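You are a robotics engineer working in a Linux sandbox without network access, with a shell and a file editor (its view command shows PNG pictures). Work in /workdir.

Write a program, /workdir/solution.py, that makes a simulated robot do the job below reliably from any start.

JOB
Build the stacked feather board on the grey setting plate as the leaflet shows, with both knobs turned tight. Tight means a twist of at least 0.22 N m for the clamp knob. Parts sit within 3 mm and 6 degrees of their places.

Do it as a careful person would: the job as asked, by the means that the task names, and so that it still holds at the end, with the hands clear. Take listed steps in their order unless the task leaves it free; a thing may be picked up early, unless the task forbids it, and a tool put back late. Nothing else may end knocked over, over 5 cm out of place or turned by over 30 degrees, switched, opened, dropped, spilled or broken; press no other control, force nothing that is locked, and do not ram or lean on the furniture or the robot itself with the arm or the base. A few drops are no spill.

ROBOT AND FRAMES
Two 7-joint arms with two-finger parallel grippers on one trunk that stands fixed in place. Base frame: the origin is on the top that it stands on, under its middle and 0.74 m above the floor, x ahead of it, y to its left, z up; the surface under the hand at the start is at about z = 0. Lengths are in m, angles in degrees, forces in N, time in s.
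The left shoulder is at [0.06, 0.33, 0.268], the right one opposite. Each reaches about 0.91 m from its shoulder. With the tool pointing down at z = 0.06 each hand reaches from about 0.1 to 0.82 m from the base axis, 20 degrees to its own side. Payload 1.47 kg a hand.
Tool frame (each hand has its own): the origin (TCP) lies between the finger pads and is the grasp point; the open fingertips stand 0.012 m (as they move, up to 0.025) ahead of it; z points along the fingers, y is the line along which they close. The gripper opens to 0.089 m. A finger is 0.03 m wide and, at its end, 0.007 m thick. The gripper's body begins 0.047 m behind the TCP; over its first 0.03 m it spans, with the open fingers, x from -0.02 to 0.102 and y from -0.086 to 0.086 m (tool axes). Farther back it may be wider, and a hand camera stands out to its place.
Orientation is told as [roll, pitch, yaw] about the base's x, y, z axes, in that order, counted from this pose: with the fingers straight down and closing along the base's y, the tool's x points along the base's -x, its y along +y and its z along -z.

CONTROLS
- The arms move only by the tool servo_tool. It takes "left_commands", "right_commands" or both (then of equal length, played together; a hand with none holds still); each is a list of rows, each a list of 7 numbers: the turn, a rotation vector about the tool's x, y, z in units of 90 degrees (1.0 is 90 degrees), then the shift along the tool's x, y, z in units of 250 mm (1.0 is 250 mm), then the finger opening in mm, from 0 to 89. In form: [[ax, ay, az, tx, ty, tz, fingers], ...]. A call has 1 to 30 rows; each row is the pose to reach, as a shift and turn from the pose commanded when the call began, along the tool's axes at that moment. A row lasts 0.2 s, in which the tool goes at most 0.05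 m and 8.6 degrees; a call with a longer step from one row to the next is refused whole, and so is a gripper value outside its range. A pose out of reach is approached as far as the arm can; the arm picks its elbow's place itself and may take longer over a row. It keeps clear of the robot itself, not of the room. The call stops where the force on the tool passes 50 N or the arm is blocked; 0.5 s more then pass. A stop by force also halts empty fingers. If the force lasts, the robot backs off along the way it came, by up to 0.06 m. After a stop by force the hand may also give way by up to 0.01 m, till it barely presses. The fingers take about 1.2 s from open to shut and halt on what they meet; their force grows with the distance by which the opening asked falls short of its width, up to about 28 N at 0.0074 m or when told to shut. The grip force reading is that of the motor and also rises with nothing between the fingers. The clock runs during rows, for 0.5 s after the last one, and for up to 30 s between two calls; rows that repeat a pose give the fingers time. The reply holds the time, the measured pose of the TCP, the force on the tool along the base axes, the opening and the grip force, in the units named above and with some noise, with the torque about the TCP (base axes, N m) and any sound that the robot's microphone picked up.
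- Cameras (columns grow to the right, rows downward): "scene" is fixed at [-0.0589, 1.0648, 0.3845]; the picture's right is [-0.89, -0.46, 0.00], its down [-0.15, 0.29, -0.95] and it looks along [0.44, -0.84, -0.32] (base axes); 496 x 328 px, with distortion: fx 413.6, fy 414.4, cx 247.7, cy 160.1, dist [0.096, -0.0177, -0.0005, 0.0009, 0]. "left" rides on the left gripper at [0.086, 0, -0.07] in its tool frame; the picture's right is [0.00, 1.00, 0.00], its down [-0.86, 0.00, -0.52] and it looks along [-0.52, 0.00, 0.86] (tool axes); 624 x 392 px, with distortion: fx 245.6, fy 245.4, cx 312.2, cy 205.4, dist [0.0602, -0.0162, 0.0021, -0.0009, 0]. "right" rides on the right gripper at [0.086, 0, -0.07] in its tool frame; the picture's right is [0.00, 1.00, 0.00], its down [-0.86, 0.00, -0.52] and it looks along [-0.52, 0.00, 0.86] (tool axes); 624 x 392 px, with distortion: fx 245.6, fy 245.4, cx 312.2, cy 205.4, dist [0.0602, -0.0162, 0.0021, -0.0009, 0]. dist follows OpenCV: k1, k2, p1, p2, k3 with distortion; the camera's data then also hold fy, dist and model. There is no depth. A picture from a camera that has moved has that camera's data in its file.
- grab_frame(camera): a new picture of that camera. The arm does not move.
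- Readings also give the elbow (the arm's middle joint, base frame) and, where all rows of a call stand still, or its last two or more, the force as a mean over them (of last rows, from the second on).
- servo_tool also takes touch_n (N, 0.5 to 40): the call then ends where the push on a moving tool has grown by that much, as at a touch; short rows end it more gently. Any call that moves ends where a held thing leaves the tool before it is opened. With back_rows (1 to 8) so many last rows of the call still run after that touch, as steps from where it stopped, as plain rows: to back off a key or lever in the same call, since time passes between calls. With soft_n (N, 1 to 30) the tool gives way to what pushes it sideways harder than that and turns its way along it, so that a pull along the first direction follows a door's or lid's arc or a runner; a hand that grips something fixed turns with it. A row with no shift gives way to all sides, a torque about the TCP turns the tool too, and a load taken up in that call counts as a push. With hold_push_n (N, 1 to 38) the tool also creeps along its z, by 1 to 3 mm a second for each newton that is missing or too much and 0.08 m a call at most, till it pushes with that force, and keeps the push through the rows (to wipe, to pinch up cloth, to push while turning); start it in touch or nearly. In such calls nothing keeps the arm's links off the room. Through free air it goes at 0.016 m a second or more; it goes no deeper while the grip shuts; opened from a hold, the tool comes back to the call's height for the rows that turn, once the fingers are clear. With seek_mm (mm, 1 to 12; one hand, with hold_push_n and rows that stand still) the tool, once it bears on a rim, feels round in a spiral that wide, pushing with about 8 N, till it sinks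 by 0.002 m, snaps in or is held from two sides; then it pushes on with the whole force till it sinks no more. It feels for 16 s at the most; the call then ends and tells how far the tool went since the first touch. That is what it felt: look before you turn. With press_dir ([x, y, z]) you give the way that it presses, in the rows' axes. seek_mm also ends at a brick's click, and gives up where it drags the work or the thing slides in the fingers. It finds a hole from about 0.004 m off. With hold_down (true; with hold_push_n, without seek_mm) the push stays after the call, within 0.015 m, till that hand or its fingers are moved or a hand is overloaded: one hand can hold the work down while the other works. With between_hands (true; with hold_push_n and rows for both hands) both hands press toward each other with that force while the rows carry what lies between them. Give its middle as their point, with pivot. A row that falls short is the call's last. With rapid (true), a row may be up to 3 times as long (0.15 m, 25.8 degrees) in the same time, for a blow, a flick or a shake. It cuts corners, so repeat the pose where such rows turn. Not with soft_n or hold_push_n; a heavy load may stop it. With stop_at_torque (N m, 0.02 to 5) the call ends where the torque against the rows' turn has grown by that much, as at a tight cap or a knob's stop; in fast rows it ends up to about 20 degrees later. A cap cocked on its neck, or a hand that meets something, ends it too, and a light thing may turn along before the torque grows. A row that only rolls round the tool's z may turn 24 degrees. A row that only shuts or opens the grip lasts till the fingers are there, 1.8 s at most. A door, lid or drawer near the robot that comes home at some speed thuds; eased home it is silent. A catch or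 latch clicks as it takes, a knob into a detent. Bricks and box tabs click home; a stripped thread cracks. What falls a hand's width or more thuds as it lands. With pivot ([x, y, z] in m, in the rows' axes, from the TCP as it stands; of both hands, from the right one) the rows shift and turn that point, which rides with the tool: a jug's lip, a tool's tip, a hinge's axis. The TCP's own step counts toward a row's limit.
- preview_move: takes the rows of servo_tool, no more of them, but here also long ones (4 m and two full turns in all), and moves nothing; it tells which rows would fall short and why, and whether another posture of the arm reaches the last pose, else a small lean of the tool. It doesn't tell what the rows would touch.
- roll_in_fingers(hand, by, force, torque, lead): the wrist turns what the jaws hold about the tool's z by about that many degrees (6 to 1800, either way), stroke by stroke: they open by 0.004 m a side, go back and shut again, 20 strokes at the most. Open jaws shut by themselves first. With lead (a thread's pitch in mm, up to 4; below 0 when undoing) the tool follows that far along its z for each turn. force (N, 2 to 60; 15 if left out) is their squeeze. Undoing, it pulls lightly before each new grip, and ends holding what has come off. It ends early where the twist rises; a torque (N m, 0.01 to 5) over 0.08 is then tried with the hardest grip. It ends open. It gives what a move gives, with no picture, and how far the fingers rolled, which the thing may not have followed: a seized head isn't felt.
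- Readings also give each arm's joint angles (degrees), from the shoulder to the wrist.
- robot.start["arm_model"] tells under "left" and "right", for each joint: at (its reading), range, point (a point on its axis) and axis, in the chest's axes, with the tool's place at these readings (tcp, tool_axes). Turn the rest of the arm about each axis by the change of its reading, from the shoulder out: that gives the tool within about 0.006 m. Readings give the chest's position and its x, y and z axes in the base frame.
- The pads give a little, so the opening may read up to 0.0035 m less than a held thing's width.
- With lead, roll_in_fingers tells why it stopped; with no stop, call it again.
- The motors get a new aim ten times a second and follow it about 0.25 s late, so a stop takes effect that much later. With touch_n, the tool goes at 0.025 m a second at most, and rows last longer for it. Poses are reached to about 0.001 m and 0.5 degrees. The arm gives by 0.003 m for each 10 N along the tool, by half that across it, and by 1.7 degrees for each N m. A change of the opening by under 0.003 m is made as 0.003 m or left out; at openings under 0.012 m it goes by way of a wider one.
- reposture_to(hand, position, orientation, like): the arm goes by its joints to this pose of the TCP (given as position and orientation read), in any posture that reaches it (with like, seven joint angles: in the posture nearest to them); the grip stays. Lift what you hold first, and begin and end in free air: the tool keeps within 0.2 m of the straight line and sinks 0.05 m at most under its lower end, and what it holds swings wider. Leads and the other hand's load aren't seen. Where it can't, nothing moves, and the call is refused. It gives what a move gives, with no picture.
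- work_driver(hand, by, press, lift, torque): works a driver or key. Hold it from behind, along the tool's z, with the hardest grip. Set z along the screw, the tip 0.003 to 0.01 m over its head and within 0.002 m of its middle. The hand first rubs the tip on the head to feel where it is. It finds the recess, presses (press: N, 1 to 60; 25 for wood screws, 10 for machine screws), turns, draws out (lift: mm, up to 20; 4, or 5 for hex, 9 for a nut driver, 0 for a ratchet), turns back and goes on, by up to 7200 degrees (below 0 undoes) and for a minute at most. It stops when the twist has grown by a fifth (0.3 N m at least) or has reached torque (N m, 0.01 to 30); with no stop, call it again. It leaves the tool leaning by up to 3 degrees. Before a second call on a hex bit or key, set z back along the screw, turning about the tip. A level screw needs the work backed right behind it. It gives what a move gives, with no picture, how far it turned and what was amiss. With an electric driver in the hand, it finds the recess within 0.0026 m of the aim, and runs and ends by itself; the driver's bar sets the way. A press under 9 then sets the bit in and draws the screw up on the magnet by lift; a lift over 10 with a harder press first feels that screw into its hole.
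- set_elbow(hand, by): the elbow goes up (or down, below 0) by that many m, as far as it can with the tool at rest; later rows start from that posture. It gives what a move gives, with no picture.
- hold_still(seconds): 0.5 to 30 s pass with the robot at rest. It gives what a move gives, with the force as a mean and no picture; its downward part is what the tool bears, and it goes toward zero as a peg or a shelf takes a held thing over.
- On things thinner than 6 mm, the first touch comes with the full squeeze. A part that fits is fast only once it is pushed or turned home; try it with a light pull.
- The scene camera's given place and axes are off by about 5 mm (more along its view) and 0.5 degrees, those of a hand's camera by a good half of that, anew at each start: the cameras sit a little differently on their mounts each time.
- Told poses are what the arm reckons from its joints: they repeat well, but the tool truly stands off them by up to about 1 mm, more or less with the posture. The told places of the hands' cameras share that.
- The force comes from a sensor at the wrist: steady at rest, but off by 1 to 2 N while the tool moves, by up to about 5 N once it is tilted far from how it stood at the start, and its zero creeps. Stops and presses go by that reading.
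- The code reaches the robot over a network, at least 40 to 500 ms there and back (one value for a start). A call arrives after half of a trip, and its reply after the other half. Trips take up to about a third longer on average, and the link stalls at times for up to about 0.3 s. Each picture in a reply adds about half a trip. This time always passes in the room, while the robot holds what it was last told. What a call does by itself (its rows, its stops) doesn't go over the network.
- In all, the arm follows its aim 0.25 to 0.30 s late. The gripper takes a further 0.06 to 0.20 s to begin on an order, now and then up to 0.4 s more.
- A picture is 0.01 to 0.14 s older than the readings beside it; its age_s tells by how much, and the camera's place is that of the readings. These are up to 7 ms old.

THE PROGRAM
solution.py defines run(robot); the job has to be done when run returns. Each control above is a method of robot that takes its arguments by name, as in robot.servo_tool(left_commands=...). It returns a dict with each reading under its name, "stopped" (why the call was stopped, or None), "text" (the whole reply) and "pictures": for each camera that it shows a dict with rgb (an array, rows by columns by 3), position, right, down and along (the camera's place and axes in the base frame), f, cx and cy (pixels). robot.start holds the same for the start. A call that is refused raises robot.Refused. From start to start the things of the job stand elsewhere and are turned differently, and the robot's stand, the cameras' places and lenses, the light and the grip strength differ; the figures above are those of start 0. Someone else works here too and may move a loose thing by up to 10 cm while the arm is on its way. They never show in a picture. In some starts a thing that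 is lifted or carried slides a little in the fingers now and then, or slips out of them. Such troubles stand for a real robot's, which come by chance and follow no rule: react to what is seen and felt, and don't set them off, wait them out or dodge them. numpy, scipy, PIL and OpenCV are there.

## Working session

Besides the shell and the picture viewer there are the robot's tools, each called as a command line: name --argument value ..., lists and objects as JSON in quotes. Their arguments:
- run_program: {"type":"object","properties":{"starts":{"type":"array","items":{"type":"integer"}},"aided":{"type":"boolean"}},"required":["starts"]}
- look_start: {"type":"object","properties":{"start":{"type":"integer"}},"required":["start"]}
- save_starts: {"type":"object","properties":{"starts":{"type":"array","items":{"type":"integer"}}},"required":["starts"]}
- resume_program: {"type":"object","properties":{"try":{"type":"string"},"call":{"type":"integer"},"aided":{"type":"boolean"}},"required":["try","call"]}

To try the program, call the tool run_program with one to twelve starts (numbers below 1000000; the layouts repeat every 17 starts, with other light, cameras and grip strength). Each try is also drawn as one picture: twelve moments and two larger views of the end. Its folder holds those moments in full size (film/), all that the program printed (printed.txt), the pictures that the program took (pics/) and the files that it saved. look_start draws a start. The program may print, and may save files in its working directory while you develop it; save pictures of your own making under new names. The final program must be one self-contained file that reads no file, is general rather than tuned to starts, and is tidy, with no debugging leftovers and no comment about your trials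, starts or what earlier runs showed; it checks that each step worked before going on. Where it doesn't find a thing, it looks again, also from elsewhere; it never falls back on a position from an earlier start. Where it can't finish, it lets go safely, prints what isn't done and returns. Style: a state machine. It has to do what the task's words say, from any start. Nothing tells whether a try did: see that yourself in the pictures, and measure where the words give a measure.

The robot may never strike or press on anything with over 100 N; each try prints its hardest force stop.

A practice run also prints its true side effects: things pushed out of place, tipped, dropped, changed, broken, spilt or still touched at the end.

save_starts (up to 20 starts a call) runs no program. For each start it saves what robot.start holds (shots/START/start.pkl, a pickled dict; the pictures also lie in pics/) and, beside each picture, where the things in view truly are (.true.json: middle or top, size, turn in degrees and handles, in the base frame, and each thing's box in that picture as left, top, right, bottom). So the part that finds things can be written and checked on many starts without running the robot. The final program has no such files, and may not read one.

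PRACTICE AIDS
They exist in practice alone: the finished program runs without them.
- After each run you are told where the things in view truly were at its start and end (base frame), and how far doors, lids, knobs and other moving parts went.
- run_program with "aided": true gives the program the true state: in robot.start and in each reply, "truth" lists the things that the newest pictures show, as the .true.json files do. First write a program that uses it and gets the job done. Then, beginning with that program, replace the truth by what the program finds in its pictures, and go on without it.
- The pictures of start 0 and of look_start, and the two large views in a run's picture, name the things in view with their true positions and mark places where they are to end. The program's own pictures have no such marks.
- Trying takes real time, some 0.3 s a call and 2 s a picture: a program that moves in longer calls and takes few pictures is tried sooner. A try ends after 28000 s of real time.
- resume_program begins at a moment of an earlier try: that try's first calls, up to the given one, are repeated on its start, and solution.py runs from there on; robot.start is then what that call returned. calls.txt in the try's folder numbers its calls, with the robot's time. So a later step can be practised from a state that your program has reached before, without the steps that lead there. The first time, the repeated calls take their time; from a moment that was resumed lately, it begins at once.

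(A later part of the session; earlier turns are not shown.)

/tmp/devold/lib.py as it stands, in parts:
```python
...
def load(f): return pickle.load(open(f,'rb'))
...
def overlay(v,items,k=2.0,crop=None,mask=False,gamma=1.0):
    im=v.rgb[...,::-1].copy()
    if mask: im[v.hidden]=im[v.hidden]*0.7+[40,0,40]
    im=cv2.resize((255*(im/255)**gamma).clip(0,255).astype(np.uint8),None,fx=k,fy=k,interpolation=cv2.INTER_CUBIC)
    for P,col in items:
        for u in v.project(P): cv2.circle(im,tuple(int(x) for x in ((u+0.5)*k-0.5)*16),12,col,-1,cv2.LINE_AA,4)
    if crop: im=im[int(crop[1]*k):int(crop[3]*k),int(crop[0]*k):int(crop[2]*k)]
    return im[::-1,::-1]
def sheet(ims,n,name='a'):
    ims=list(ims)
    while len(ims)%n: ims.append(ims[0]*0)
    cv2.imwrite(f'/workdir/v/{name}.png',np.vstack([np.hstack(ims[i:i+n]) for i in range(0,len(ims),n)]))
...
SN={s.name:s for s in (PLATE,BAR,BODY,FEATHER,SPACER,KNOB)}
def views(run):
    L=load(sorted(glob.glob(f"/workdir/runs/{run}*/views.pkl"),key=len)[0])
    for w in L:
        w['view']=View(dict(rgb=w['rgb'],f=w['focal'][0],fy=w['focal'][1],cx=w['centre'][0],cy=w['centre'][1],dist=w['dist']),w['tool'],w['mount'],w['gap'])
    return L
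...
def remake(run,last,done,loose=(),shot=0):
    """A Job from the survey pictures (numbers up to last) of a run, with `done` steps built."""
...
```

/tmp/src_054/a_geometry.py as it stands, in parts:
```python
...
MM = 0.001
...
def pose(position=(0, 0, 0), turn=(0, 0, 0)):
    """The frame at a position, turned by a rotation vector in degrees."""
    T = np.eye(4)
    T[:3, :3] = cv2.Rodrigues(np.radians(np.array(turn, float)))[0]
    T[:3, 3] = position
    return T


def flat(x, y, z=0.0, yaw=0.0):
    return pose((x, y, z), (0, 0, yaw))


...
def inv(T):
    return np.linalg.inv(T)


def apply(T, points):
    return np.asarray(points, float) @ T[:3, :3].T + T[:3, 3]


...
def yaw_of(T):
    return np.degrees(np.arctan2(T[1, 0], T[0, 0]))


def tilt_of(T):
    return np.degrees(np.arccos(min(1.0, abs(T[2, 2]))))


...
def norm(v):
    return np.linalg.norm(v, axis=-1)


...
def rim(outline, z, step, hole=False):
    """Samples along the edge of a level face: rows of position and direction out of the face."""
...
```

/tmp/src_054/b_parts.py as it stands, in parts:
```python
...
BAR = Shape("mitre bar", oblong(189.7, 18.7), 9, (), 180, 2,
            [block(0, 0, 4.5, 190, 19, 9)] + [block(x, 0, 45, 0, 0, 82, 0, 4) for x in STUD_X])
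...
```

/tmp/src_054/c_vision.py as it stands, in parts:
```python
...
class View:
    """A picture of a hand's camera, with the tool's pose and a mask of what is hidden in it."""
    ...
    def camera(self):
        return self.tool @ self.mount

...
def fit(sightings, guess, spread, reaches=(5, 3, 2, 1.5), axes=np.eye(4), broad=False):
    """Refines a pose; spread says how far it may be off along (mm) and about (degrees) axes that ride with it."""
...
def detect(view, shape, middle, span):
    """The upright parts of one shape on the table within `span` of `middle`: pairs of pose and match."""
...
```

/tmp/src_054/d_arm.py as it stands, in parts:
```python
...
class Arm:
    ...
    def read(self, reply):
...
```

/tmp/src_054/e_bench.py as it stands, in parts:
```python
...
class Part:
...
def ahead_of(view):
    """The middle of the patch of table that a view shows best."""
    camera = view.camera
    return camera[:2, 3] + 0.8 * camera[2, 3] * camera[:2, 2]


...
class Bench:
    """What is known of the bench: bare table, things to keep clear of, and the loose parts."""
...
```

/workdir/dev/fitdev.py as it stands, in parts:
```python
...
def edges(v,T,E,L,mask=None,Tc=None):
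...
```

```bash
cd /workdir; cat src/a_geometry.py src/b_parts.py; cat dev/lib.py
```

```text
"""Builds the stacked feather board on the grey setting plate.

The leaflet's order: the mitre bar into the groove, a body over its studs, five feathers, two spacers,
the second body, five more feathers, and the two clamp knobs turned tight.

The parts are found and measured by fitting their outlines to the pictures of the hands' cameras.
The work is done by the state machine `Job`:

    seek_plate -> survey -> choose -> approach -> take -> carry -> line_up -> enter -> lower -> check -> choose
    a knob:                       ... enter -> start_thread -> find_axis -> screw -> check
    a part that is hard to get:   ... carry -> set_down -> choose
    a body that lies askew:       choose -> square_up -> check
    a part that is missing:       choose -> search, hunt -> examine -> choose
    any fault:                    recover -> choose; after too many, give_up
    nothing left to do:           choose -> finish
"""

import collections
import contextlib
import copy
import functools
import itertools

import cv2
import numpy as np
from scipy import ndimage
from scipy.spatial.transform import Rotation

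MM = 0.001
UP = np.array([0.0, 0.0, 1.0])
DOWN = np.diag([-1.0, 1.0, -1.0, 1.0])


# ------------------------------------------------------------------ frames (4 x 4 matrices)

def pose(position=(0, 0, 0), turn=(0, 0, 0)):
    """The frame at a position, turned by a rotation vector in degrees."""
    T = np.eye(4)
    T[:3, :3] = cv2.Rodrigues(np.radians(np.array(turn, float)))[0]
    T[:3, 3] = position
    return T


def flat(x, y, z=0.0, yaw=0.0):
    return pose((x, y, z), (0, 0, yaw))


def raised(T, height):
    return flat(0, 0, height) @ T


def swing(direction, to):
    """The shortest turn that takes one direction to another."""
    axis = np.cross(direction, to) + (1e-9, 0, 0)
    return pose(turn=axis / norm(axis) * np.degrees(np.arctan2(norm(axis), np.dot(direction, to))))


def inv(T):
    return np.linalg.inv(T)


def apply(T, points):
    return np.asarray(points, float) @ T[:3, :3].T + T[:3, 3]


def turn_of(T):
    return Rotation.from_matrix(T[:3, :3]).as_rotvec(degrees=True)


def yaw_of(T):
    return np.degrees(np.arctan2(T[1, 0], T[0, 0]))


def tilt_of(T):
    return np.degrees(np.arccos(min(1.0, abs(T[2, 2]))))


def wrap(angle, period=360.0):
    return (angle + period / 2) % period - period / 2


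def norm(v):
    return np.linalg.norm(v, axis=-1)


def apart(A, B):
    """The level distance between two frames."""
    return norm(A[:2, 3] - B[:2, 3])


# ------------------------------------------------------------------ outlines (in mm)

def oblong(width, depth, radius=0.0, x=0.0, y=0.0):
    """The corners of a rectangle with rounded corners, counterclockwise."""
    points = []
    for k, (sx, sy) in enumerate(((1, 1), (-1, 1), (-1, -1), (1, -1))):
        for a in np.radians(90 * k + np.linspace(0, 90, 6 if radius else 1)):
            points.append((x + sx * (width / 2 - radius) + radius * np.cos(a),
                           y + sy * (depth / 2 - radius) + radius * np.sin(a)))
    return np.array(points)


def circle(radius, x=0.0, y=0.0):
    a = np.radians(np.arange(0, 360, 7.5))
    return np.column_stack([x + radius * np.cos(a), y + radius * np.sin(a)])


def lift(outline, z):
    """An outline in mm as points in m at the height z (mm)."""
    return np.column_stack([outline, np.full(len(outline), z)]) * MM


def rim(outline, z, step, hole=False):
    """Samples along the edge of a level face: rows of position and direction out of the face."""
    a, b = outline, np.roll(outline, -1, axis=0)
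    length = norm(b - a)
    end = np.cumsum(length)
    at = np.arange(step / 2, end[-1], step)
    i = np.searchsorted(end, at)
    along = (b - a)[i] / length[i, None]
    points = b[i] - along * (end[i] - at)[:, None]
    outward = np.column_stack([along[:, 1], -along[:, 0], np.zeros(len(i))]) * (-1 if hole else 1)
    directions = (b - a) / np.maximum(length, 1e-9)[:, None]
    corners = a[(directions * np.roll(directions, 1, axis=0)).sum(1) < 0.7]
    clear = np.all(norm(points[:, None] - corners[None]) > 1.2, axis=1)
    return np.hstack([lift(points, z), outward])[clear]


# ------------------------------------------------------------------ the parts
# A part's frame lies in its underside. Seen from the feathers' side, x runs to the right and y away.

class Shape:
    """A part as its top face: outline and holes in mm, with the bulk that the hands must avoid."""

    def __init__(self, name, outline, height, holes=(), period=360, grain=1.5, bulk=(), yaws=None):
        self.name, self.outline, self.holes = name, np.array(outline, float), list(holes)
        self.height, self.period, self.grain = height * MM, period, grain * MM
        self.edges = np.vstack([rim(self.outline, height, grain * 0.8)]
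                               + [rim(hole, height, grain * 0.8, True) for hole in holes])
        self.radius = norm(self.outline).max() * MM
        self.bulk = list(bulk)
        self.yaws = yaws or range(0, max(period, 1), 4 if self.radius > 0.05 else 8)


def block(x, y, z, width, depth, height, yaw=0.0, rounding=0.0):
    """A box given in mm by its middle and size: its frame, half sizes and the rounding around it."""
    return flat(x * MM, y * MM, z * MM, yaw), np.array([width, depth, height]) * MM / 2, rounding * MM


STUD_X = (-78.0, 78.0)
STUD_TOP = 89 * MM
POCKET_X = (-56.0, -24.0, 8.0, 40.0, 72.0)
GROOVE = flat(0, 15 * MM, 9 * MM)

PLATE = Shape("plate", oblong(229.6, 139.6), 18,
              [oblong(191.2, 20.3, 0, 0, 15)] + [circle(3.1, x, y) for x in (-105, 105) for y in (-59, 59)], 360, 4,
              [block(0, 0, 9, 230, 140, 18)], range(-178, 0, 4))
LEAFLET = Shape("leaflet", oblong(420, 60, 0, 0, 30), 0, (), 360, 5,
                [(pose((0, 0.078, 0.133), (60, 0, 0)), np.array([0.21, 0.155, 0.0]), 0.008),
                 block(0, 135, 45, 420, 115, 90, 0, 8)], range(-120, -58, 2))
BAR = Shape("mitre bar", oblong(189.7, 18.7), 9, (), 180, 2,
            [block(0, 0, 4.5, 190, 19, 9)] + [block(x, 0, 45, 0, 0, 82, 0, 4) for x in STUD_X])
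BODY = Shape("body", np.vstack([oblong(190, 97, 10, 0, -0.5)[:12], oblong(190, 97, 3, 0, -0.5)[12:18],
                                [(x + dx, y) for x in POCKET_X
                                 for dx, y in ((-5.1, -49), (-8.8, -35.6), (8.8, -35.6), (5.1, -49))],
                                oblong(190, 97, 3, 0, -0.5)[18:]]), 19,
             [oblong(104, 42, 8, 0, 5)] + [oblong(9, 21, 4.49, x) for x in STUD_X], 360, 2.5,
             [block(0, 37, 9.5, 190, 22, 19), block(0, -32.5, 9.5, 190, 33, 19),
              block(-73.5, -0.5, 9.5, 43, 97, 19), block(73.5, -0.5, 9.5, 43, 97, 19)])
FEATHER = Shape("feather", [(8, 13), (-8, 13), (-4.5, 0), (-4.5, -2), (-24.1, -36), (-15.1, -36),
                            (4.5, -2), (4.5, 0)], 16, (), 360, 1.2,
                [block(0, 6, 8, 14, 14, 16), block(-9.8, -19, 8, 8, 42, 16, -30)])
SPACER = Shape("spacer", circle(14), 28, [circle(4.35)], 0, 1.2, [block(0, 0, 14, 0, 0, 0, 0, 17)])
_LOBES = np.radians(np.arange(0, 360, 4))
KNOB = Shape("knob", (19.5 + 2.4 * np.cos(5 * _LOBES))[:, None]
             * np.column_stack([np.cos(_LOBES), np.sin(_LOBES)]), 25, [circle(6.2)], 72, 1.2,
             [block(0, 0, 14, 16, 16, 0, 0, 13)])
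KNOB_RING = rim(KNOB.holes[0], 25, 0.6)
KNOB_ON_ITS_HEAD = np.vstack([rim(KNOB.outline, 13, 0.96), rim(KNOB.holes[0], 25, 0.96, True)])
NEEDED = {BAR: 1, BODY: 2, FEATHER: 10, SPACER: 2, KNOB: 2}


# ------------------------------------------------------------------ the hand

def tip_reach(opening):
    """How far the fingertips stand ahead of the TCP at an opening in mm."""
    return np.sqrt(0.055 ** 2 - (opening * MM / 2 - 0.009) ** 2) - 0.030


def finger_boxes(opening):
    """Corners of boxes around the fingers and their links in the tool's frame."""
    half, tip = opening * MM / 2, tip_reach(opening)
    return [np.array(list(itertools.product((-0.0165, 0.0165), (side * (half + inner), side * (half + outer)),
                                            (tip - low, tip - high))))
            for side in (1, -1)
            for inner, outer, low, high in ((-0.001, 0.008, -0.001, 0.04), (0.0, 0.015, 0.011, 0.04),
                                            (-0.002, 0.024, 0.036, 0.06), (0.0, 0.05, 0.055, 0.085))]
import glob,pickle,json,time,sys
exec(''.join(open(f).read() for f in sorted(glob.glob('/workdir/src/[a-z]_*.py'))))
np.set_printoptions(precision=3,suppress=True,linewidth=170)
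def load(f): return pickle.load(open(f,'rb'))
_a=np.radians(31.1); CAM=np.eye(4); CAM[:3,:3]=np.array([[0,1,0],[-np.cos(_a),0,-np.sin(_a)],[-np.sin(_a),0,np.cos(_a)]]).T; CAM[:3,3]=[0.086,0,-0.07]
def mkview(p,g=88.8): return View(p,camera_frame(p)@inv(CAM),CAM,g)
OFF={'feather':(-0.008,-0.0115),'feather board body':(0,-0.007),'clamp knob':(0.002,0),'spacer':(0,0),'mitre bar':(0,0)}
SH={'feather':FEATHER,'feather board body':BODY,'clamp knob':KNOB,'spacer':SPACER,'mitre bar':BAR}
def true_pose(t): return flat(t['centre'][0],t['centre'][1],t['foot_top_z'][0],t['yaw'])@flat(-OFF[t['name']][0],-OFF[t['name']][1])
def overlay(v,items,k=2.0,crop=None,mask=False,gamma=1.0):
    im=v.rgb[...,::-1].copy()
    if mask: im[v.hidden]=im[v.hidden]*0.7+[40,0,40]
    im=cv2.resize((255*(im/255)**gamma).clip(0,255).astype(np.uint8),None,fx=k,fy=k,interpolation=cv2.INTER_CUBIC)
    for P,col in items:
        for u in v.project(P): cv2.circle(im,tuple(int(x) for x in ((u+0.5)*k-0.5)*16),12,col,-1,cv2.LINE_AA,4)
    if crop: im=im[int(crop[1]*k):int(crop[3]*k),int(crop[0]*k):int(crop[2]*k)]
    return im[::-1,::-1]
def sheet(ims,n,name='a'):
    ims=list(ims)
    while len(ims)%n: ims.append(ims[0]*0)
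    cv2.imwrite(f'/workdir/v/{name}.png',np.vstack([np.hstack(ims[i:i+n]) for i in range(0,len(ims),n)]))
class Fake:
    def __init__(s,start): s.start=start
def survey(s):
    d=load(sorted(glob.glob(f'/workdir/runs/00[789]_start{s}/survey.pkl'))[-1])
    arms={h:Arm(Fake(d['start']),h) for h in ('left','right')}
    truth={}
    for w in d['views']:
        arms[w['hand']].pose=w['pose']; w['view']=arms[w['hand']].view_of(w['pic'])
    for t in sum([w['truth'] or [] for w in d['views']],list(d['start'].get('truth',[]))):
        truth[(t['name'],tuple(np.round(t['centre'],3)))]=t
    return d,arms,list(truth.values())
SN={s.name:s for s in (PLATE,BAR,BODY,FEATHER,SPACER,KNOB)}
def views(run):
    L=load(sorted(glob.glob(f"/workdir/runs/{run}*/views.pkl"),key=len)[0])
    for w in L:
        w['view']=View(dict(rgb=w['rgb'],f=w['focal'][0],fy=w['focal'][1],cx=w['centre'][0],cy=w['centre'][1],dist=w['dist']),w['tool'],w['mount'],w['gap'])
    return L
def show(w,k=1.25,crop=None,gamma=0.8,mask=False):
    sh=SN[w['shape']] if 'shape' in w else STEPS[w['step']].shape; it=[]
    if 'held' in w: it.append((apply(w['held'],sh.edges[:,:3]),(0,0,255)))
    elif w['in_hand'] is not None: it.append((apply(w['tool']@w['in_hand'],sh.edges[:,:3]),(0,255,255)))
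    if 'base' in w: it.append((apply(w['base'],(BODY if sh is FEATHER else PLATE).edges[:,:3]),(255,0,0)))
    im=np.ascontiguousarray(overlay(w['view'],it,k,crop,mask,gamma)); cv2.putText(im,f"{w['tag']} s{w['step']} c{w['call']}",(5,15),0,0.5,(255,255,255)); return im
def state(run,call):
    class U(pickle.Unpickler):
        def persistent_load(s,k): return None if k=='robot' else SN[k[6:]] if k.startswith('shape:') else globals()[k[6:]]
    j=U(open(sorted(glob.glob(f"/workdir/runs/{run}*/state_{call}.pkl"),key=len)[0],'rb')).load()[0]
    j.bench.posts=post(0,0,30)+[b for a in j.arms for b in post(*a.chain.base/MM,46)]; j.bench.feet=[TRUNK]+[b for a in j.arms for b in a.chain.column()]; j.handy=getattr(j,'handy',set()); j.sightings=[]; j.bench.hints=getattr(j.bench,"hints",[]); return j
def pic(run,pat,mount=None,gap=88):
    out=[]
    for f in sorted(glob.glob(f'/workdir/runs/{run}*/pics/{pat}.png')):
        p=json.load(open(f[:-4]+'.json')); p['rgb']=cv2.imread(f)[...,::-1]; out.append((f,mkview(p,gap)))
    return out
def benchmap(b,extra=(),k=700):
    im=np.full((int(0.85*k),int(1.7*k),3),255,np.uint8)
    px=lambda P: np.stack([(0.9-P[...,1])*k,(0.85-P[...,0])*k],-1).round().astype(np.int32)
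    u=px(b.cells[b.bare]); ok=(u[:,0]>=0)&(u[:,0]<im.shape[1])&(u[:,1]>=0)&(u[:,1]<im.shape[0]); 
    for q in u[ok]: cv2.circle(im,tuple(map(int,q)),2,(190,220,235),-1)
    for boxes,col in ((b.fixtures,(0,0,255)),([x for p in b.loose for x in p.boxes()],(0,120,0)),([x for p in b.built for x in p.boxes()],(200,0,0))):
        for box in boxes: cv2.polylines(im,[cv2.convexHull(px(corners_of(box)))],True,col,1)
    for P in extra: cv2.circle(im,tuple(map(int,px(np.array(P)))),5,(255,0,255),2)
    return im
Part.fallen=False
def find_plate(views): return best_of([p for v in views for p in detect(v,PLATE,ahead_of(v),0.3)],0)
def numbered(run,n,gap=88): return pic(run,f'{n:03d}_*',gap=gap)[0][1]
def rebuild(run,nums):
    vs=[numbered(run,n) for n in nums]; plate=find_plate(vs[:1])
    plate=fit([(vs[0],plate_edges(vs[0],plate))],plate,(4,4,0,0,0,1),(12,8,5,3,2),broad=True).pose
    m=load('/workdir/shots/0/start.pkl'); ch=[Chain(m,h) for h in ('left','right')]
    return Bench(vs,plate,ch)
def remake(run,last,done,loose=(),shot=0):
    """A Job from the survey pictures (numbers up to last) of a run, with `done` steps built."""
    j=Job(Fake(load(f'/workdir/shots/{shot}/start.pkl')))
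    hands={a.hand:a for a in j.arms}
    for a in j.arms: a.mount=CAM.copy(); a.told_mount=CAM.copy()
    def view(n,gap=88):
        f=glob.glob(f'/workdir/runs/{run}/pics/{n:03d}_[lr]*.png')[0]; a=hands[f[:-4].split('_')[-1]]
        p=json.load(open(f[:-4]+'.json')); p['rgb']=cv2.imread(f)[...,::-1]
        v=View(p,camera_frame(p)@inv(CAM),a.mount,gap); v.arm=a; return v
    nums=sorted({int(f.split('/')[-1][:3]) for f in glob.glob(f'/workdir/runs/{run}/pics/*.png')}-{0})
    vs=[view(n) for n in nums if n<=last]; plate=find_plate(vs[:1])
    for a in j.arms:
        mine=[v for v in vs if v.arm is a and apart(v.camera,plate)<0.3]
        if len(mine)>2:
            m,plate,match=calibrate(mine,plate); a.mount[:]=m; j.crew.append(a); print(a.hand,'cal',round(match,2))
    j.plate=plate; j.bench=Bench(vs,plate,[a.chain for a in j.arms])
    if done:
        j.bench.loose=[Part(s,flat(x,y,0,w)) for s,x,y,w in loose]
        for st in STEPS[:done]:
            p=Part(st.shape,j.seat(st)); j.bench.built.append(p); j.placed[st]=p
    return j,view
```

```bash
cd /workdir; cat > dev/y1.py <<'E'
exec(open('/workdir/dev/lib.py').read())
j,view=remake('054_start114',49,0)
bar=[p for p in j.bench.loose if p.shape is BAR][0]
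print(bar.pose[:3,3],yaw_of(bar.pose))
import os
nums=sorted({int(f.split('/')[-1][:3]) for f in glob.glob(f'/workdir/runs/054_start114/pics/*.png')}-{0})
print(nums[:40])
ims=[]
for n in nums:
    if n>107: break
    v=view(n)
    d=detect(v,BAR,ahead_of(v),0.3)
    for T,m in d: print(n,T[:2,3]/MM,round(yaw_of(T),1),round(m,2))
    if d or n in (103,107): ims.append(np.ascontiguousarray(overlay(v,[(apply(T,BAR.edges[:,:3]),(0,0,255)) for T,m in d],1.25)))
sheet(ims[-6:],2)
pickle.dump((bar.pose,),open('/tmp/bar114.pkl','wb'))
E
OMP_NUM_THREADS=1 python dev/y1.py; cat runs/054_start114/printed.txt | head -20
```

```text
left cal 0.99
right cal 0.94
[0.392 0.235 0.   ] 93.1727061083552
[5, 7, 9, 12, 14, 17, 19, 22, 24, 26, 33, 35, 38, 41, 43, 46, 49, 57, 62, 64, 68, 71, 75, 80, 84, 98, 100, 101, 102, 103, 104, 105, 106, 107, 108, 109, 110, 111, 112, 113]
5 [391.745 234.571] 93.2 0.98
12 [391.729 234.773] 93.3 0.97
17 [392.915 217.586] 93.3 0.86
19 [391.568 234.531] 93.3 0.96
22 [391.798 234.506] 93.1 0.97
24 [391.857 234.259] 93.1 0.97
26 [392.102 234.853] 93.3 0.95
38 [395.073 195.269] 93.4 0.74
41 [392.164 236.943] 93.5 0.96
43 [392.283 236.965] 93.3 0.96
46 [392.629 236.741] 93.3 0.97
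49 [392.668 237.319] 93.4 0.93
49 [221.126 246.621] 90.2 0.83
68 [391.634 234.874] 93.1 0.97
98 [392.245 234.244] 93.1 0.96
take: the spacer has been moved
line_up: the mitre bar does not go in
enter: the body has slid in the fingers
enter: the body has slid in the fingers
enter: the body has slid in the fingers
line_up: the body met something above its seat
line_up: the body does not go in
line_up: the body does not go in
line_up: the body does not go in
line_up: the body does not go in
line_up: the body does not go in
line_up: the body does not go in
line_up: the body does not go in
line_up: the body does not go in
line_up: the body met something above its seat
line_up: the body does not go in
line_up: the body does not go in
line_up: the body does not go in
carry: the left arm was stopped (stopped (left hand): the held thing left the tool; the commanded pose is now the measured one)
take: the fingers met something beside the bodyTraceback (most recent call last):
  File "/workdir/dev/y1.py", line 11, in <module>
    v=view(n)
  File "<string>", line 78, in view
IndexError: list index out of range
```

View /workdir/v/a.png

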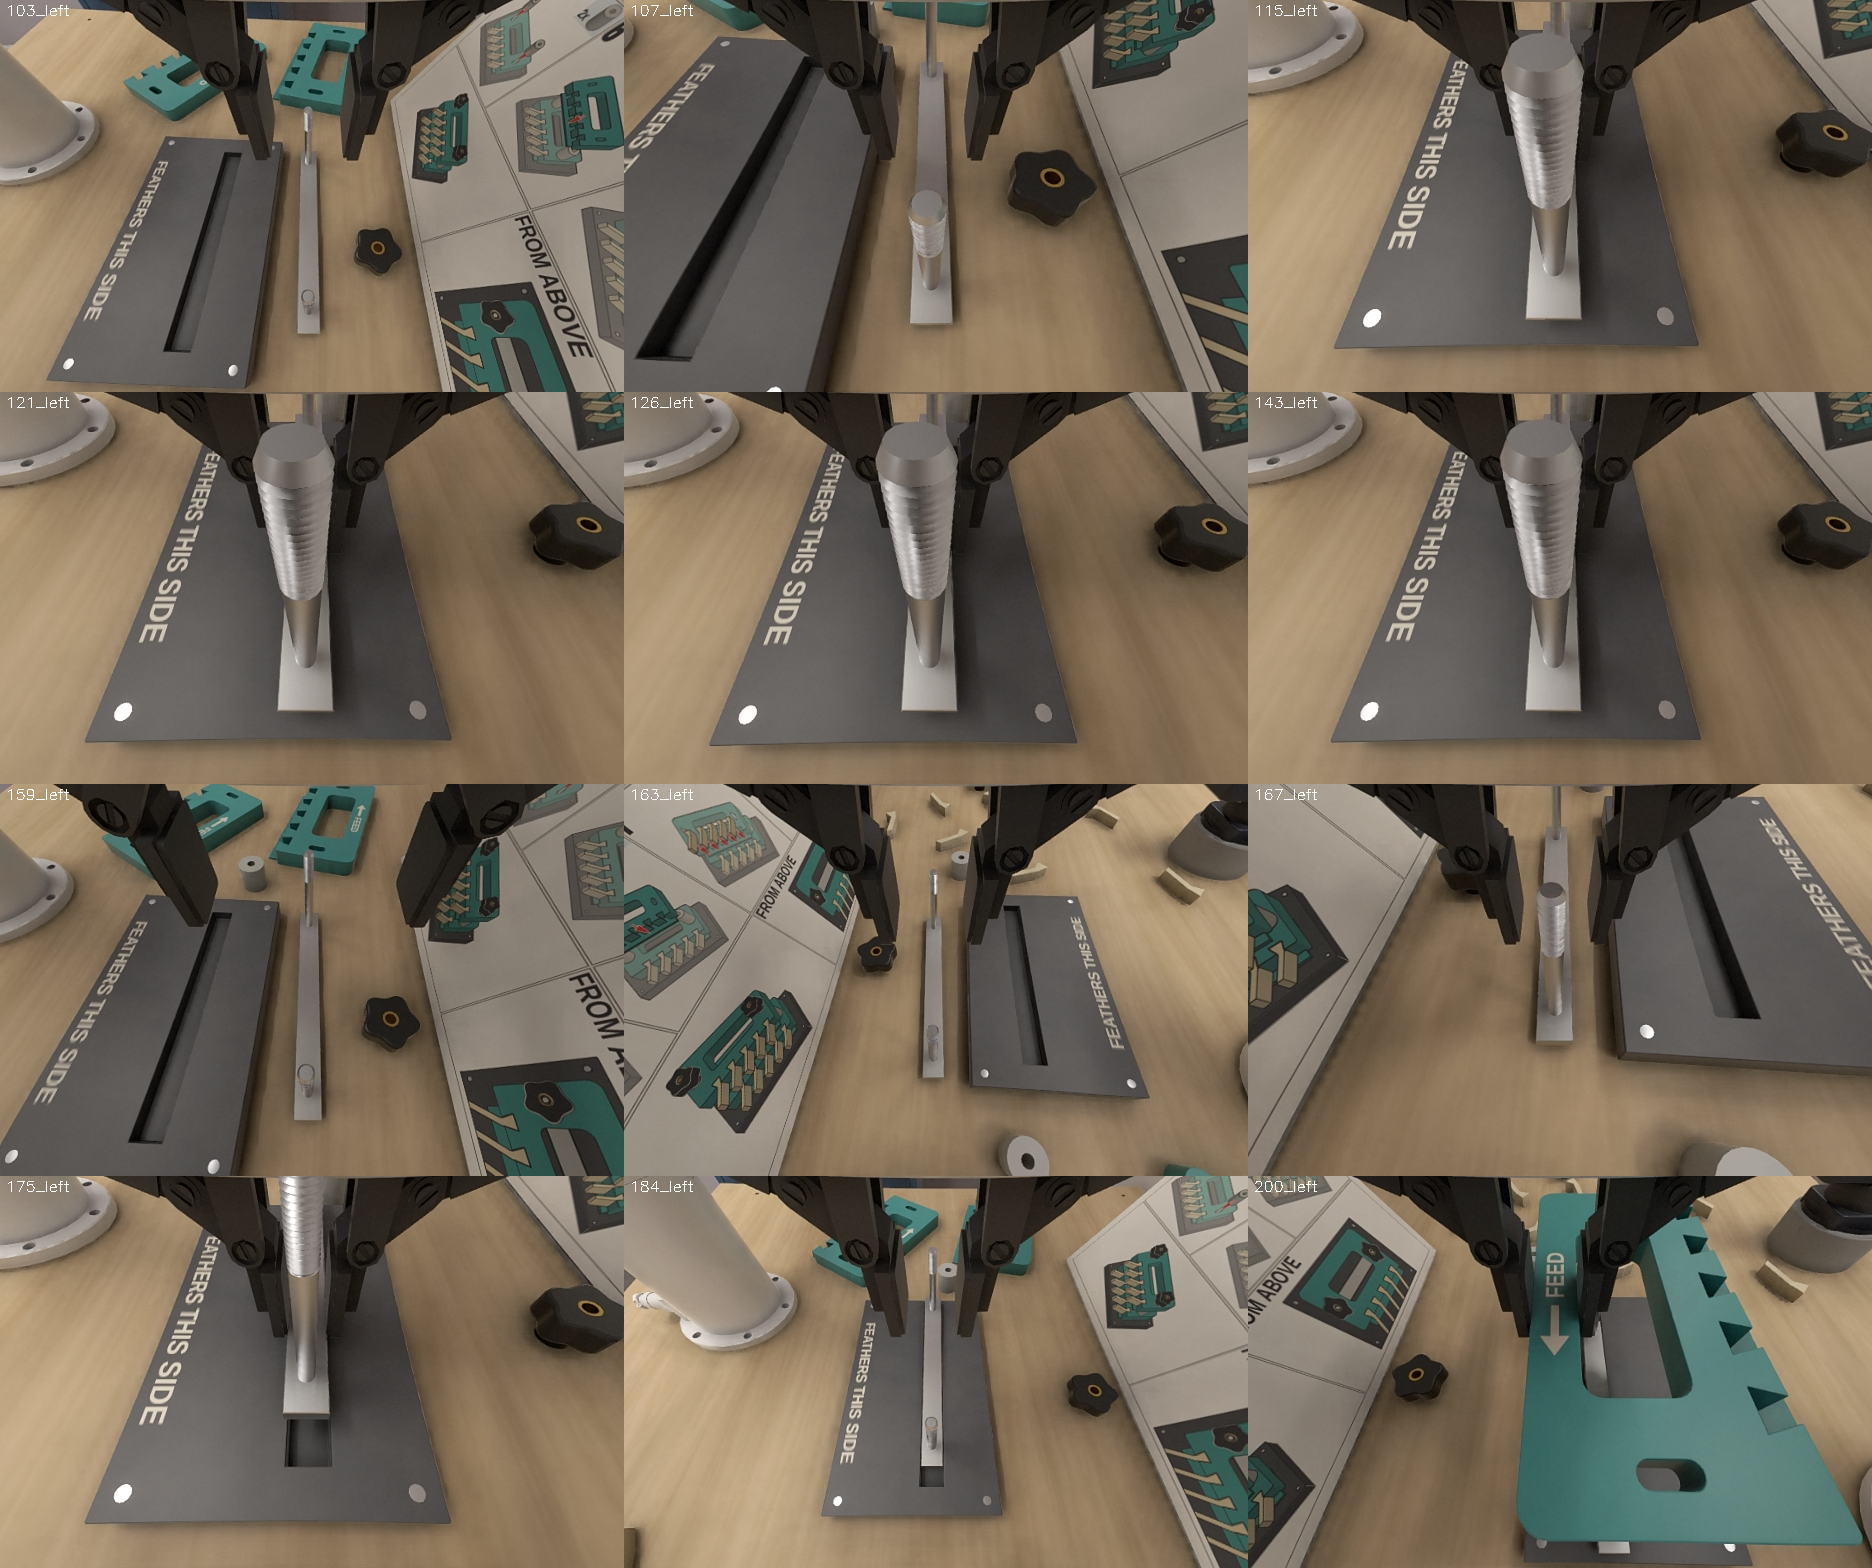

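```bash
cd /workdir; sed -i "s/int(f.split('\/')\[-1\]\[:3\])/int(f.split('\/')[-1].split('_')[0])/" dev/lib.py dev/y1.py; grep -n "split('_')\[0\]" dev/lib.py | head; ls runs/*/views.pkl | wc -l; du -sh runs; cat > dev/y2.py <<'E'
exec(open('/workdir/dev/lib.py').read())
out=[]
for f in sorted(glob.glob('/workdir/runs/*/views.pkl')):
    run=f.split('/')[-2]
    if int(run[:3])<14: continue
    try: L=load(f)
    except Exception as e: print(run,e); continue
    for w in L:
        if w.get('shape')=='mitre bar' or (w['tag']=='lineup' and w.get('step')==0):
            w['run']=run; w['rgb']=np.asarray(w['rgb']).astype(np.uint8); out.append(w)
print(len(out),collections.Counter(w['tag'] for w in out))
pickle.dump(out,open('/tmp/barviews.pkl','wb'))
E
OMP_NUM_THREADS=1 python dev/y2.py; cat dev/debug.py | head -70
```

```text
81:    nums=sorted({int(f.split('/')[-1].split('_')[0]) for f in glob.glob(f'/workdir/runs/{run}/pics/*.png')}-{0})
124
26G	runs
535 Counter({'lineup': 122, 'approach': 106, 'close': 101, 'check': 87, 'hunt': 84, 'recover': 16, 'down': 7, 'gripped': 3, 'lifted': 3, 'entered': 3, 'examine': 3})


import pickle, os, sys, traceback
np.set_printoptions(precision=2, suppress=True, linewidth=200)
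CALLS = [0]; SAVED = []; STOP_AT = globals().get('STOP_AT')
SHAPES = {s.name: s for s in (PLATE, BAR, BODY, FEATHER, SPACER, KNOB)}
Shape.__reduce__ = lambda s: (shape_named, (s.name,))
def shape_named(n): return SHAPES[n]
class Counting:
    def __init__(s, r): s.r = r; s.start = r.start; s.Refused = r.Refused; s.last = r.start; s.truth = None
    def __getattr__(s, n):
        f = getattr(s.r, n)
        def g(**k):
            out = f(**k)
            CALLS[0] += 1
            if 't' in out: s.last = out
            if out.get('truth'): s.truth = out['truth']
            return out
        return g
class P(pickle.Pickler):
    def persistent_id(s, o):
        if isinstance(o, Counting): return 'robot'
        if isinstance(o, Shape): return 'shape:' + o.name
        if isinstance(o, type) and globals().get(o.__name__) is o and o.__module__ == Job.__module__: return 'class:' + o.__name__
def debug_state(job, state):
    n = state.__name__
    if n in ('choose', 'line_up', 'start_thread') or n.startswith('recover'):
        if n != 'line_up': print(f'[{n} call {CALLS[0]} t {job.robot.last["t"]:.0f}]')
        v = job.views; job.views = []
        with open(f'state_{CALLS[0]}.pkl', 'wb') as f: P(f).dump((job, n, CALLS[0]))
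        job.views = v
    if CALLS[0] > globals().get('CAP', 1500): raise SystemExit
    if STOP_AT and n == 'choose' and len(job.placed) >= STOP_AT: raise SystemExit
def debug_save(job, view, tag, **more):
    SAVED.append(dict(tag=tag, call=CALLS[0], step=STEPS.index(job.step) if job.step else -1, rgb=view.rgb.astype(np.uint8), focal=view.focal, centre=view.centre, dist=view.dist, tool=view.tool, mount=view.mount.copy(), gap=job.plan.arm.gap if job.plan else 89,
        in_hand=job.in_hand, target=job.plan.target if job.plan else None, built=[(p.shape.name, p.pose) for p in job.bench.built], loose=[(p.shape.name, p.pose) for p in job.bench.loose], plate=job.plate, truth=job.robot.truth, **more))
def debug_look(job, arm, tag, **more):
    debug_save(job, arm.look(), tag, shape=job.plan.part.shape.name, **more)
def run(robot):
    robot = Counting(robot)
    sys.stdout = open('log.txt', 'w', buffering=1)
    try:
        if globals().get('RESUME'):
            class U(pickle.Unpickler):
                def persistent_load(s, k): return robot if k == 'robot' else SHAPES[k[6:]] if k.startswith('shape:') else globals()[k[6:]]
            import io, base64, zlib
            job, n, CALLS[0] = U(io.BytesIO(zlib.decompress(base64.b64decode(RESUME)))).load()
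            job.run(getattr(job, globals().get('RESUME_STATE') or n))
        else:
            job = Job(robot); job.run(job.raise_elbows)
    except SystemExit: pass
    except Exception: traceback.print_exc(file=sys.stdout)
    pickle.dump(SAVED, open('views.pkl', 'wb'))
    sys.stdout = sys.__stdout__
```

```bash
cd /workdir; cat > dev/y3.py <<'E'
exec(open('/workdir/dev/lib.py').read())
L=load('/tmp/barviews.pkl')
E_=rim(BAR.outline,9,0.8); ENDS=E_[np.abs(E_[:,3])>0.5]
def mk(w): return View(dict(rgb=w['rgb'],f=w['focal'][0],fy=w['focal'][1],cx=w['centre'][0],cy=w['centre'][1],dist=w['dist']),w['tool'],w['mount'],w['gap'])
def masked(v,T,w):
    b=Bench.__new__(Bench); b.loose=[Part(SN[n],P) for n,P in w['loose'] if n!='mitre bar']; b.built=[]
    return b.masked(v,Part(BAR,T))
res=collections.defaultdict(list)
for w in L:
    if w['tag'] not in ('approach','close','check','lineup','down') or 'held' not in w or tilt_of(w['held'])>10: continue
    v=mk(w); T0=w['held']
    base=None
    for dx in (0,-30,-20,-14,-9,-5,5,9,14,20,30):
        G=T0@flat(dx*MM,0); m=masked(v,G,w)
        if w['tag']=='lineup': r=fit([(m,BAR.edges)],G,(3,1,0,0,0,0),(12,8,5,3,2.5))
        elif w['tag'] in('approach','down'): r=fit([(m,BAR.edges)],G,(3,3,0,0,0,4),(7,5,3,2,1.5))
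        else: r=fit([(m,BAR.edges)],G,(2,2,0,0,0,2))
        if dx==0: base=r.pose
        off=(inv(base)@r.pose)[0,3]/MM
        row=[]
        for sgn in (1,-1):
            e=ENDS[ENDS[:,3]*sgn>0]
            q=fit([(m,e)],r.pose,(1,0,0,0,0,0),(2,1.5))
            row.append((norm(apply(r.pose,e[0,:3])-v.camera[:3,3]),q.seen,q.match))
        row.sort()
        q=fit([(m,ENDS)],r.pose,(1,0,0,0,0,0),(2,1.5))
        res[w['tag']].append((w['run'],w['call'],dx,off,r.seen,r.match,q.seen,q.match,row[0][1],row[0][2],row[1][1],row[1][2]))
pickle.dump(dict(res),open('/tmp/y3.pkl','wb'))
for tag,R in res.items():
    A=np.array([r[2:] for r in R])
    good=A[A[:,0]==0]; bad=A[np.abs(A[:,1])>3.5]
    print(tag,len(good),len(bad))
    for name,X in (('good',good),('bad',bad)):
        for c,n in ((3,'match'),(4,'endseen'),(5,'endmatch'),(6,'nearseen'),(7,'near'),(8,'farseen'),(9,'far')):
            print('  ',name,n,np.percentile(X[:,c],[0,2,5,25,50,75,95,98,100]).round(2))
E
OMP_NUM_THREADS=1 timeout 550 python dev/y3.py
```

```text
lineup 122 1155
   good match [0.65 0.7  0.75 0.95 0.98 1.   1.   1.   1.  ]
   good endseen [0.5 0.5 0.5 0.5 0.5 0.5 0.5 0.5 0.5]
   good endmatch [0.55 0.62 0.7  0.95 1.   1.   1.   1.   1.  ]
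   good nearseen [1. 1. 1. 1. 1. 1. 1. 1. 1.]
   good near [0.55 0.62 0.7  0.95 1.   1.   1.   1.   1.  ]
   good farseen [0. 0. 0. 0. 0. 0. 0. 0. 0.]
   good far [0. 0. 0. 0. 0. 0. 0. 0. 0.]
   bad match [0.   0.09 0.18 0.44 0.68 0.8  0.86 0.88 1.  ]
   bad endseen [0.   0.12 0.15 0.5  0.5  0.5  0.65 0.68 0.68]
   bad endmatch [0.   0.   0.   0.   0.15 0.35 0.85 1.   1.  ]
   bad nearseen [0. 0. 0. 1. 1. 1. 1. 1. 1.]
   bad near [0.  0.  0.  0.  0.1 0.3 1.  1.  1. ]
   bad farseen [0.   0.   0.   0.   0.   0.   0.3  0.35 0.35]
   bad far [0.   0.   0.   0.   0.   0.   0.5  0.62 0.88]
approach 105 846
   good match [0.   0.1  0.98 0.99 1.   1.   1.   1.   1.  ]
   good endseen [0.57 0.57 0.57 0.6  0.6  0.62 0.65 0.65 0.75]
   good endmatch [0.   0.23 0.88 1.   1.   1.   1.   1.   1.  ]
   good nearseen [1. 1. 1. 1. 1. 1. 1. 1. 1.]
   good near [0.   0.07 1.   1.   1.   1.   1.   1.   1.  ]
   good farseen [0.15 0.15 0.15 0.2  0.2  0.25 0.3  0.3  0.5 ]
   good far [0.   0.   0.   0.   0.   0.62 0.75 0.75 0.75]
   bad match [0.   0.03 0.81 0.86 0.89 0.92 0.94 0.95 0.98]
   bad endseen [0.25 0.52 0.57 0.6  0.6  0.62 0.65 0.65 0.85]
   bad endmatch [0.   0.   0.   0.08 0.24 0.38 0.54 0.6  0.87]
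   bad nearseen [0.3 1.  1.  1.  1.  1.  1.  1.  1. ]
   bad near [0.   0.   0.   0.   0.25 0.45 0.62 0.7  1.  ]
   bad farseen [0.   0.1  0.15 0.2  0.2  0.25 0.3  0.3  0.7 ]
   bad far [0.   0.   0.   0.   0.   0.   0.38 0.5  0.75]
close 101 959
   good match [0.91 0.92 0.94 0.98 0.98 0.99 1.   1.   1.  ]
   good endseen [0.57 0.57 0.6  0.62 0.65 0.65 0.68 0.68 0.68]
   good endmatch [0.46 0.58 0.69 0.77 0.8  0.96 1.   1.   1.  ]
   good nearseen [1. 1. 1. 1. 1. 1. 1. 1. 1.]
   good near [0.55 0.65 0.85 1.   1.   1.   1.   1.   1.  ]
   good farseen [0.15 0.15 0.2  0.25 0.3  0.3  0.35 0.35 0.35]
   good far [0.   0.   0.   0.   0.62 0.75 0.75 0.88 0.88]
   bad match [0.35 0.45 0.54 0.72 0.79 0.86 0.92 0.93 0.96]
   bad endseen [0.1  0.15 0.57 0.62 0.65 0.65 0.68 0.68 0.7 ]
   bad endmatch [0.   0.   0.   0.   0.08 0.19 0.37 0.44 0.73]
   bad nearseen [0. 0. 1. 1. 1. 1. 1. 1. 1.]
   bad near [0.   0.   0.   0.   0.1  0.25 0.45 0.55 0.95]
   bad farseen [0.   0.11 0.2  0.25 0.3  0.3  0.35 0.35 0.4 ]
   bad far [0.   0.   0.   0.   0.   0.   0.25 0.38 0.88]
check 87 778
   good match [0.9  0.95 0.98 1.   1.   1.   1.   1.   1.  ]
   good endseen [0.57 0.57 0.57 0.59 0.6  0.62 0.62 0.62 0.62]
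   good endmatch [0.8  0.98 1.   1.   1.   1.   1.   1.   1.  ]
   good nearseen [1. 1. 1. 1. 1. 1. 1. 1. 1.]
   good near [1. 1. 1. 1. 1. 1. 1. 1. 1.]
   good farseen [0.15 0.15 0.15 0.18 0.2  0.25 0.25 0.25 0.25]
   good far [0.   0.   0.   0.   0.   0.62 0.62 0.62 0.62]
   bad match [0.75 0.81 0.82 0.86 0.9  0.92 0.94 0.95 0.96]
   bad endseen [0.55 0.57 0.57 0.6  0.6  0.62 0.65 0.65 0.65]
   bad endmatch [0.   0.   0.   0.04 0.24 0.43 0.88 0.92 1.  ]
   bad nearseen [1. 1. 1. 1. 1. 1. 1. 1. 1.]
   bad near [0.   0.   0.   0.   0.25 0.5  1.   1.   1.  ]
   bad farseen [0.1  0.15 0.15 0.2  0.2  0.25 0.3  0.3  0.3 ]
   bad far [0.   0.   0.   0.   0.   0.   0.38 0.62 0.75]
down 7 58
   good match [0.98 0.98 0.98 0.99 1.   1.   1.   1.   1.  ]
   good endseen [0.6  0.6  0.6  0.6  0.6  0.61 0.64 0.65 0.65]
   good endmatch [1. 1. 1. 1. 1. 1. 1. 1. 1.]
   good nearseen [1. 1. 1. 1. 1. 1. 1. 1. 1.]
   good near [1. 1. 1. 1. 1. 1. 1. 1. 1.]
   good farseen [0.2  0.2  0.2  0.2  0.2  0.22 0.28 0.29 0.3 ]
   good far [0.   0.   0.   0.   0.   0.31 0.71 0.74 0.75]
   bad match [0.81 0.81 0.82 0.85 0.88 0.91 0.94 0.95 0.96]
   bad endseen [0.57 0.57 0.57 0.6  0.62 0.62 0.65 0.65 0.68]
   bad endmatch [0.   0.   0.   0.04 0.2  0.35 0.45 0.52 0.54]
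   bad nearseen [1. 1. 1. 1. 1. 1. 1. 1. 1.]
   bad near [0.   0.   0.   0.   0.2  0.4  0.55 0.64 0.65]
   bad farseen [0.15 0.15 0.15 0.2  0.25 0.25 0.3  0.3  0.35]
   bad far [0.   0.   0.   0.   0.   0.   0.52 0.62 0.75]
```

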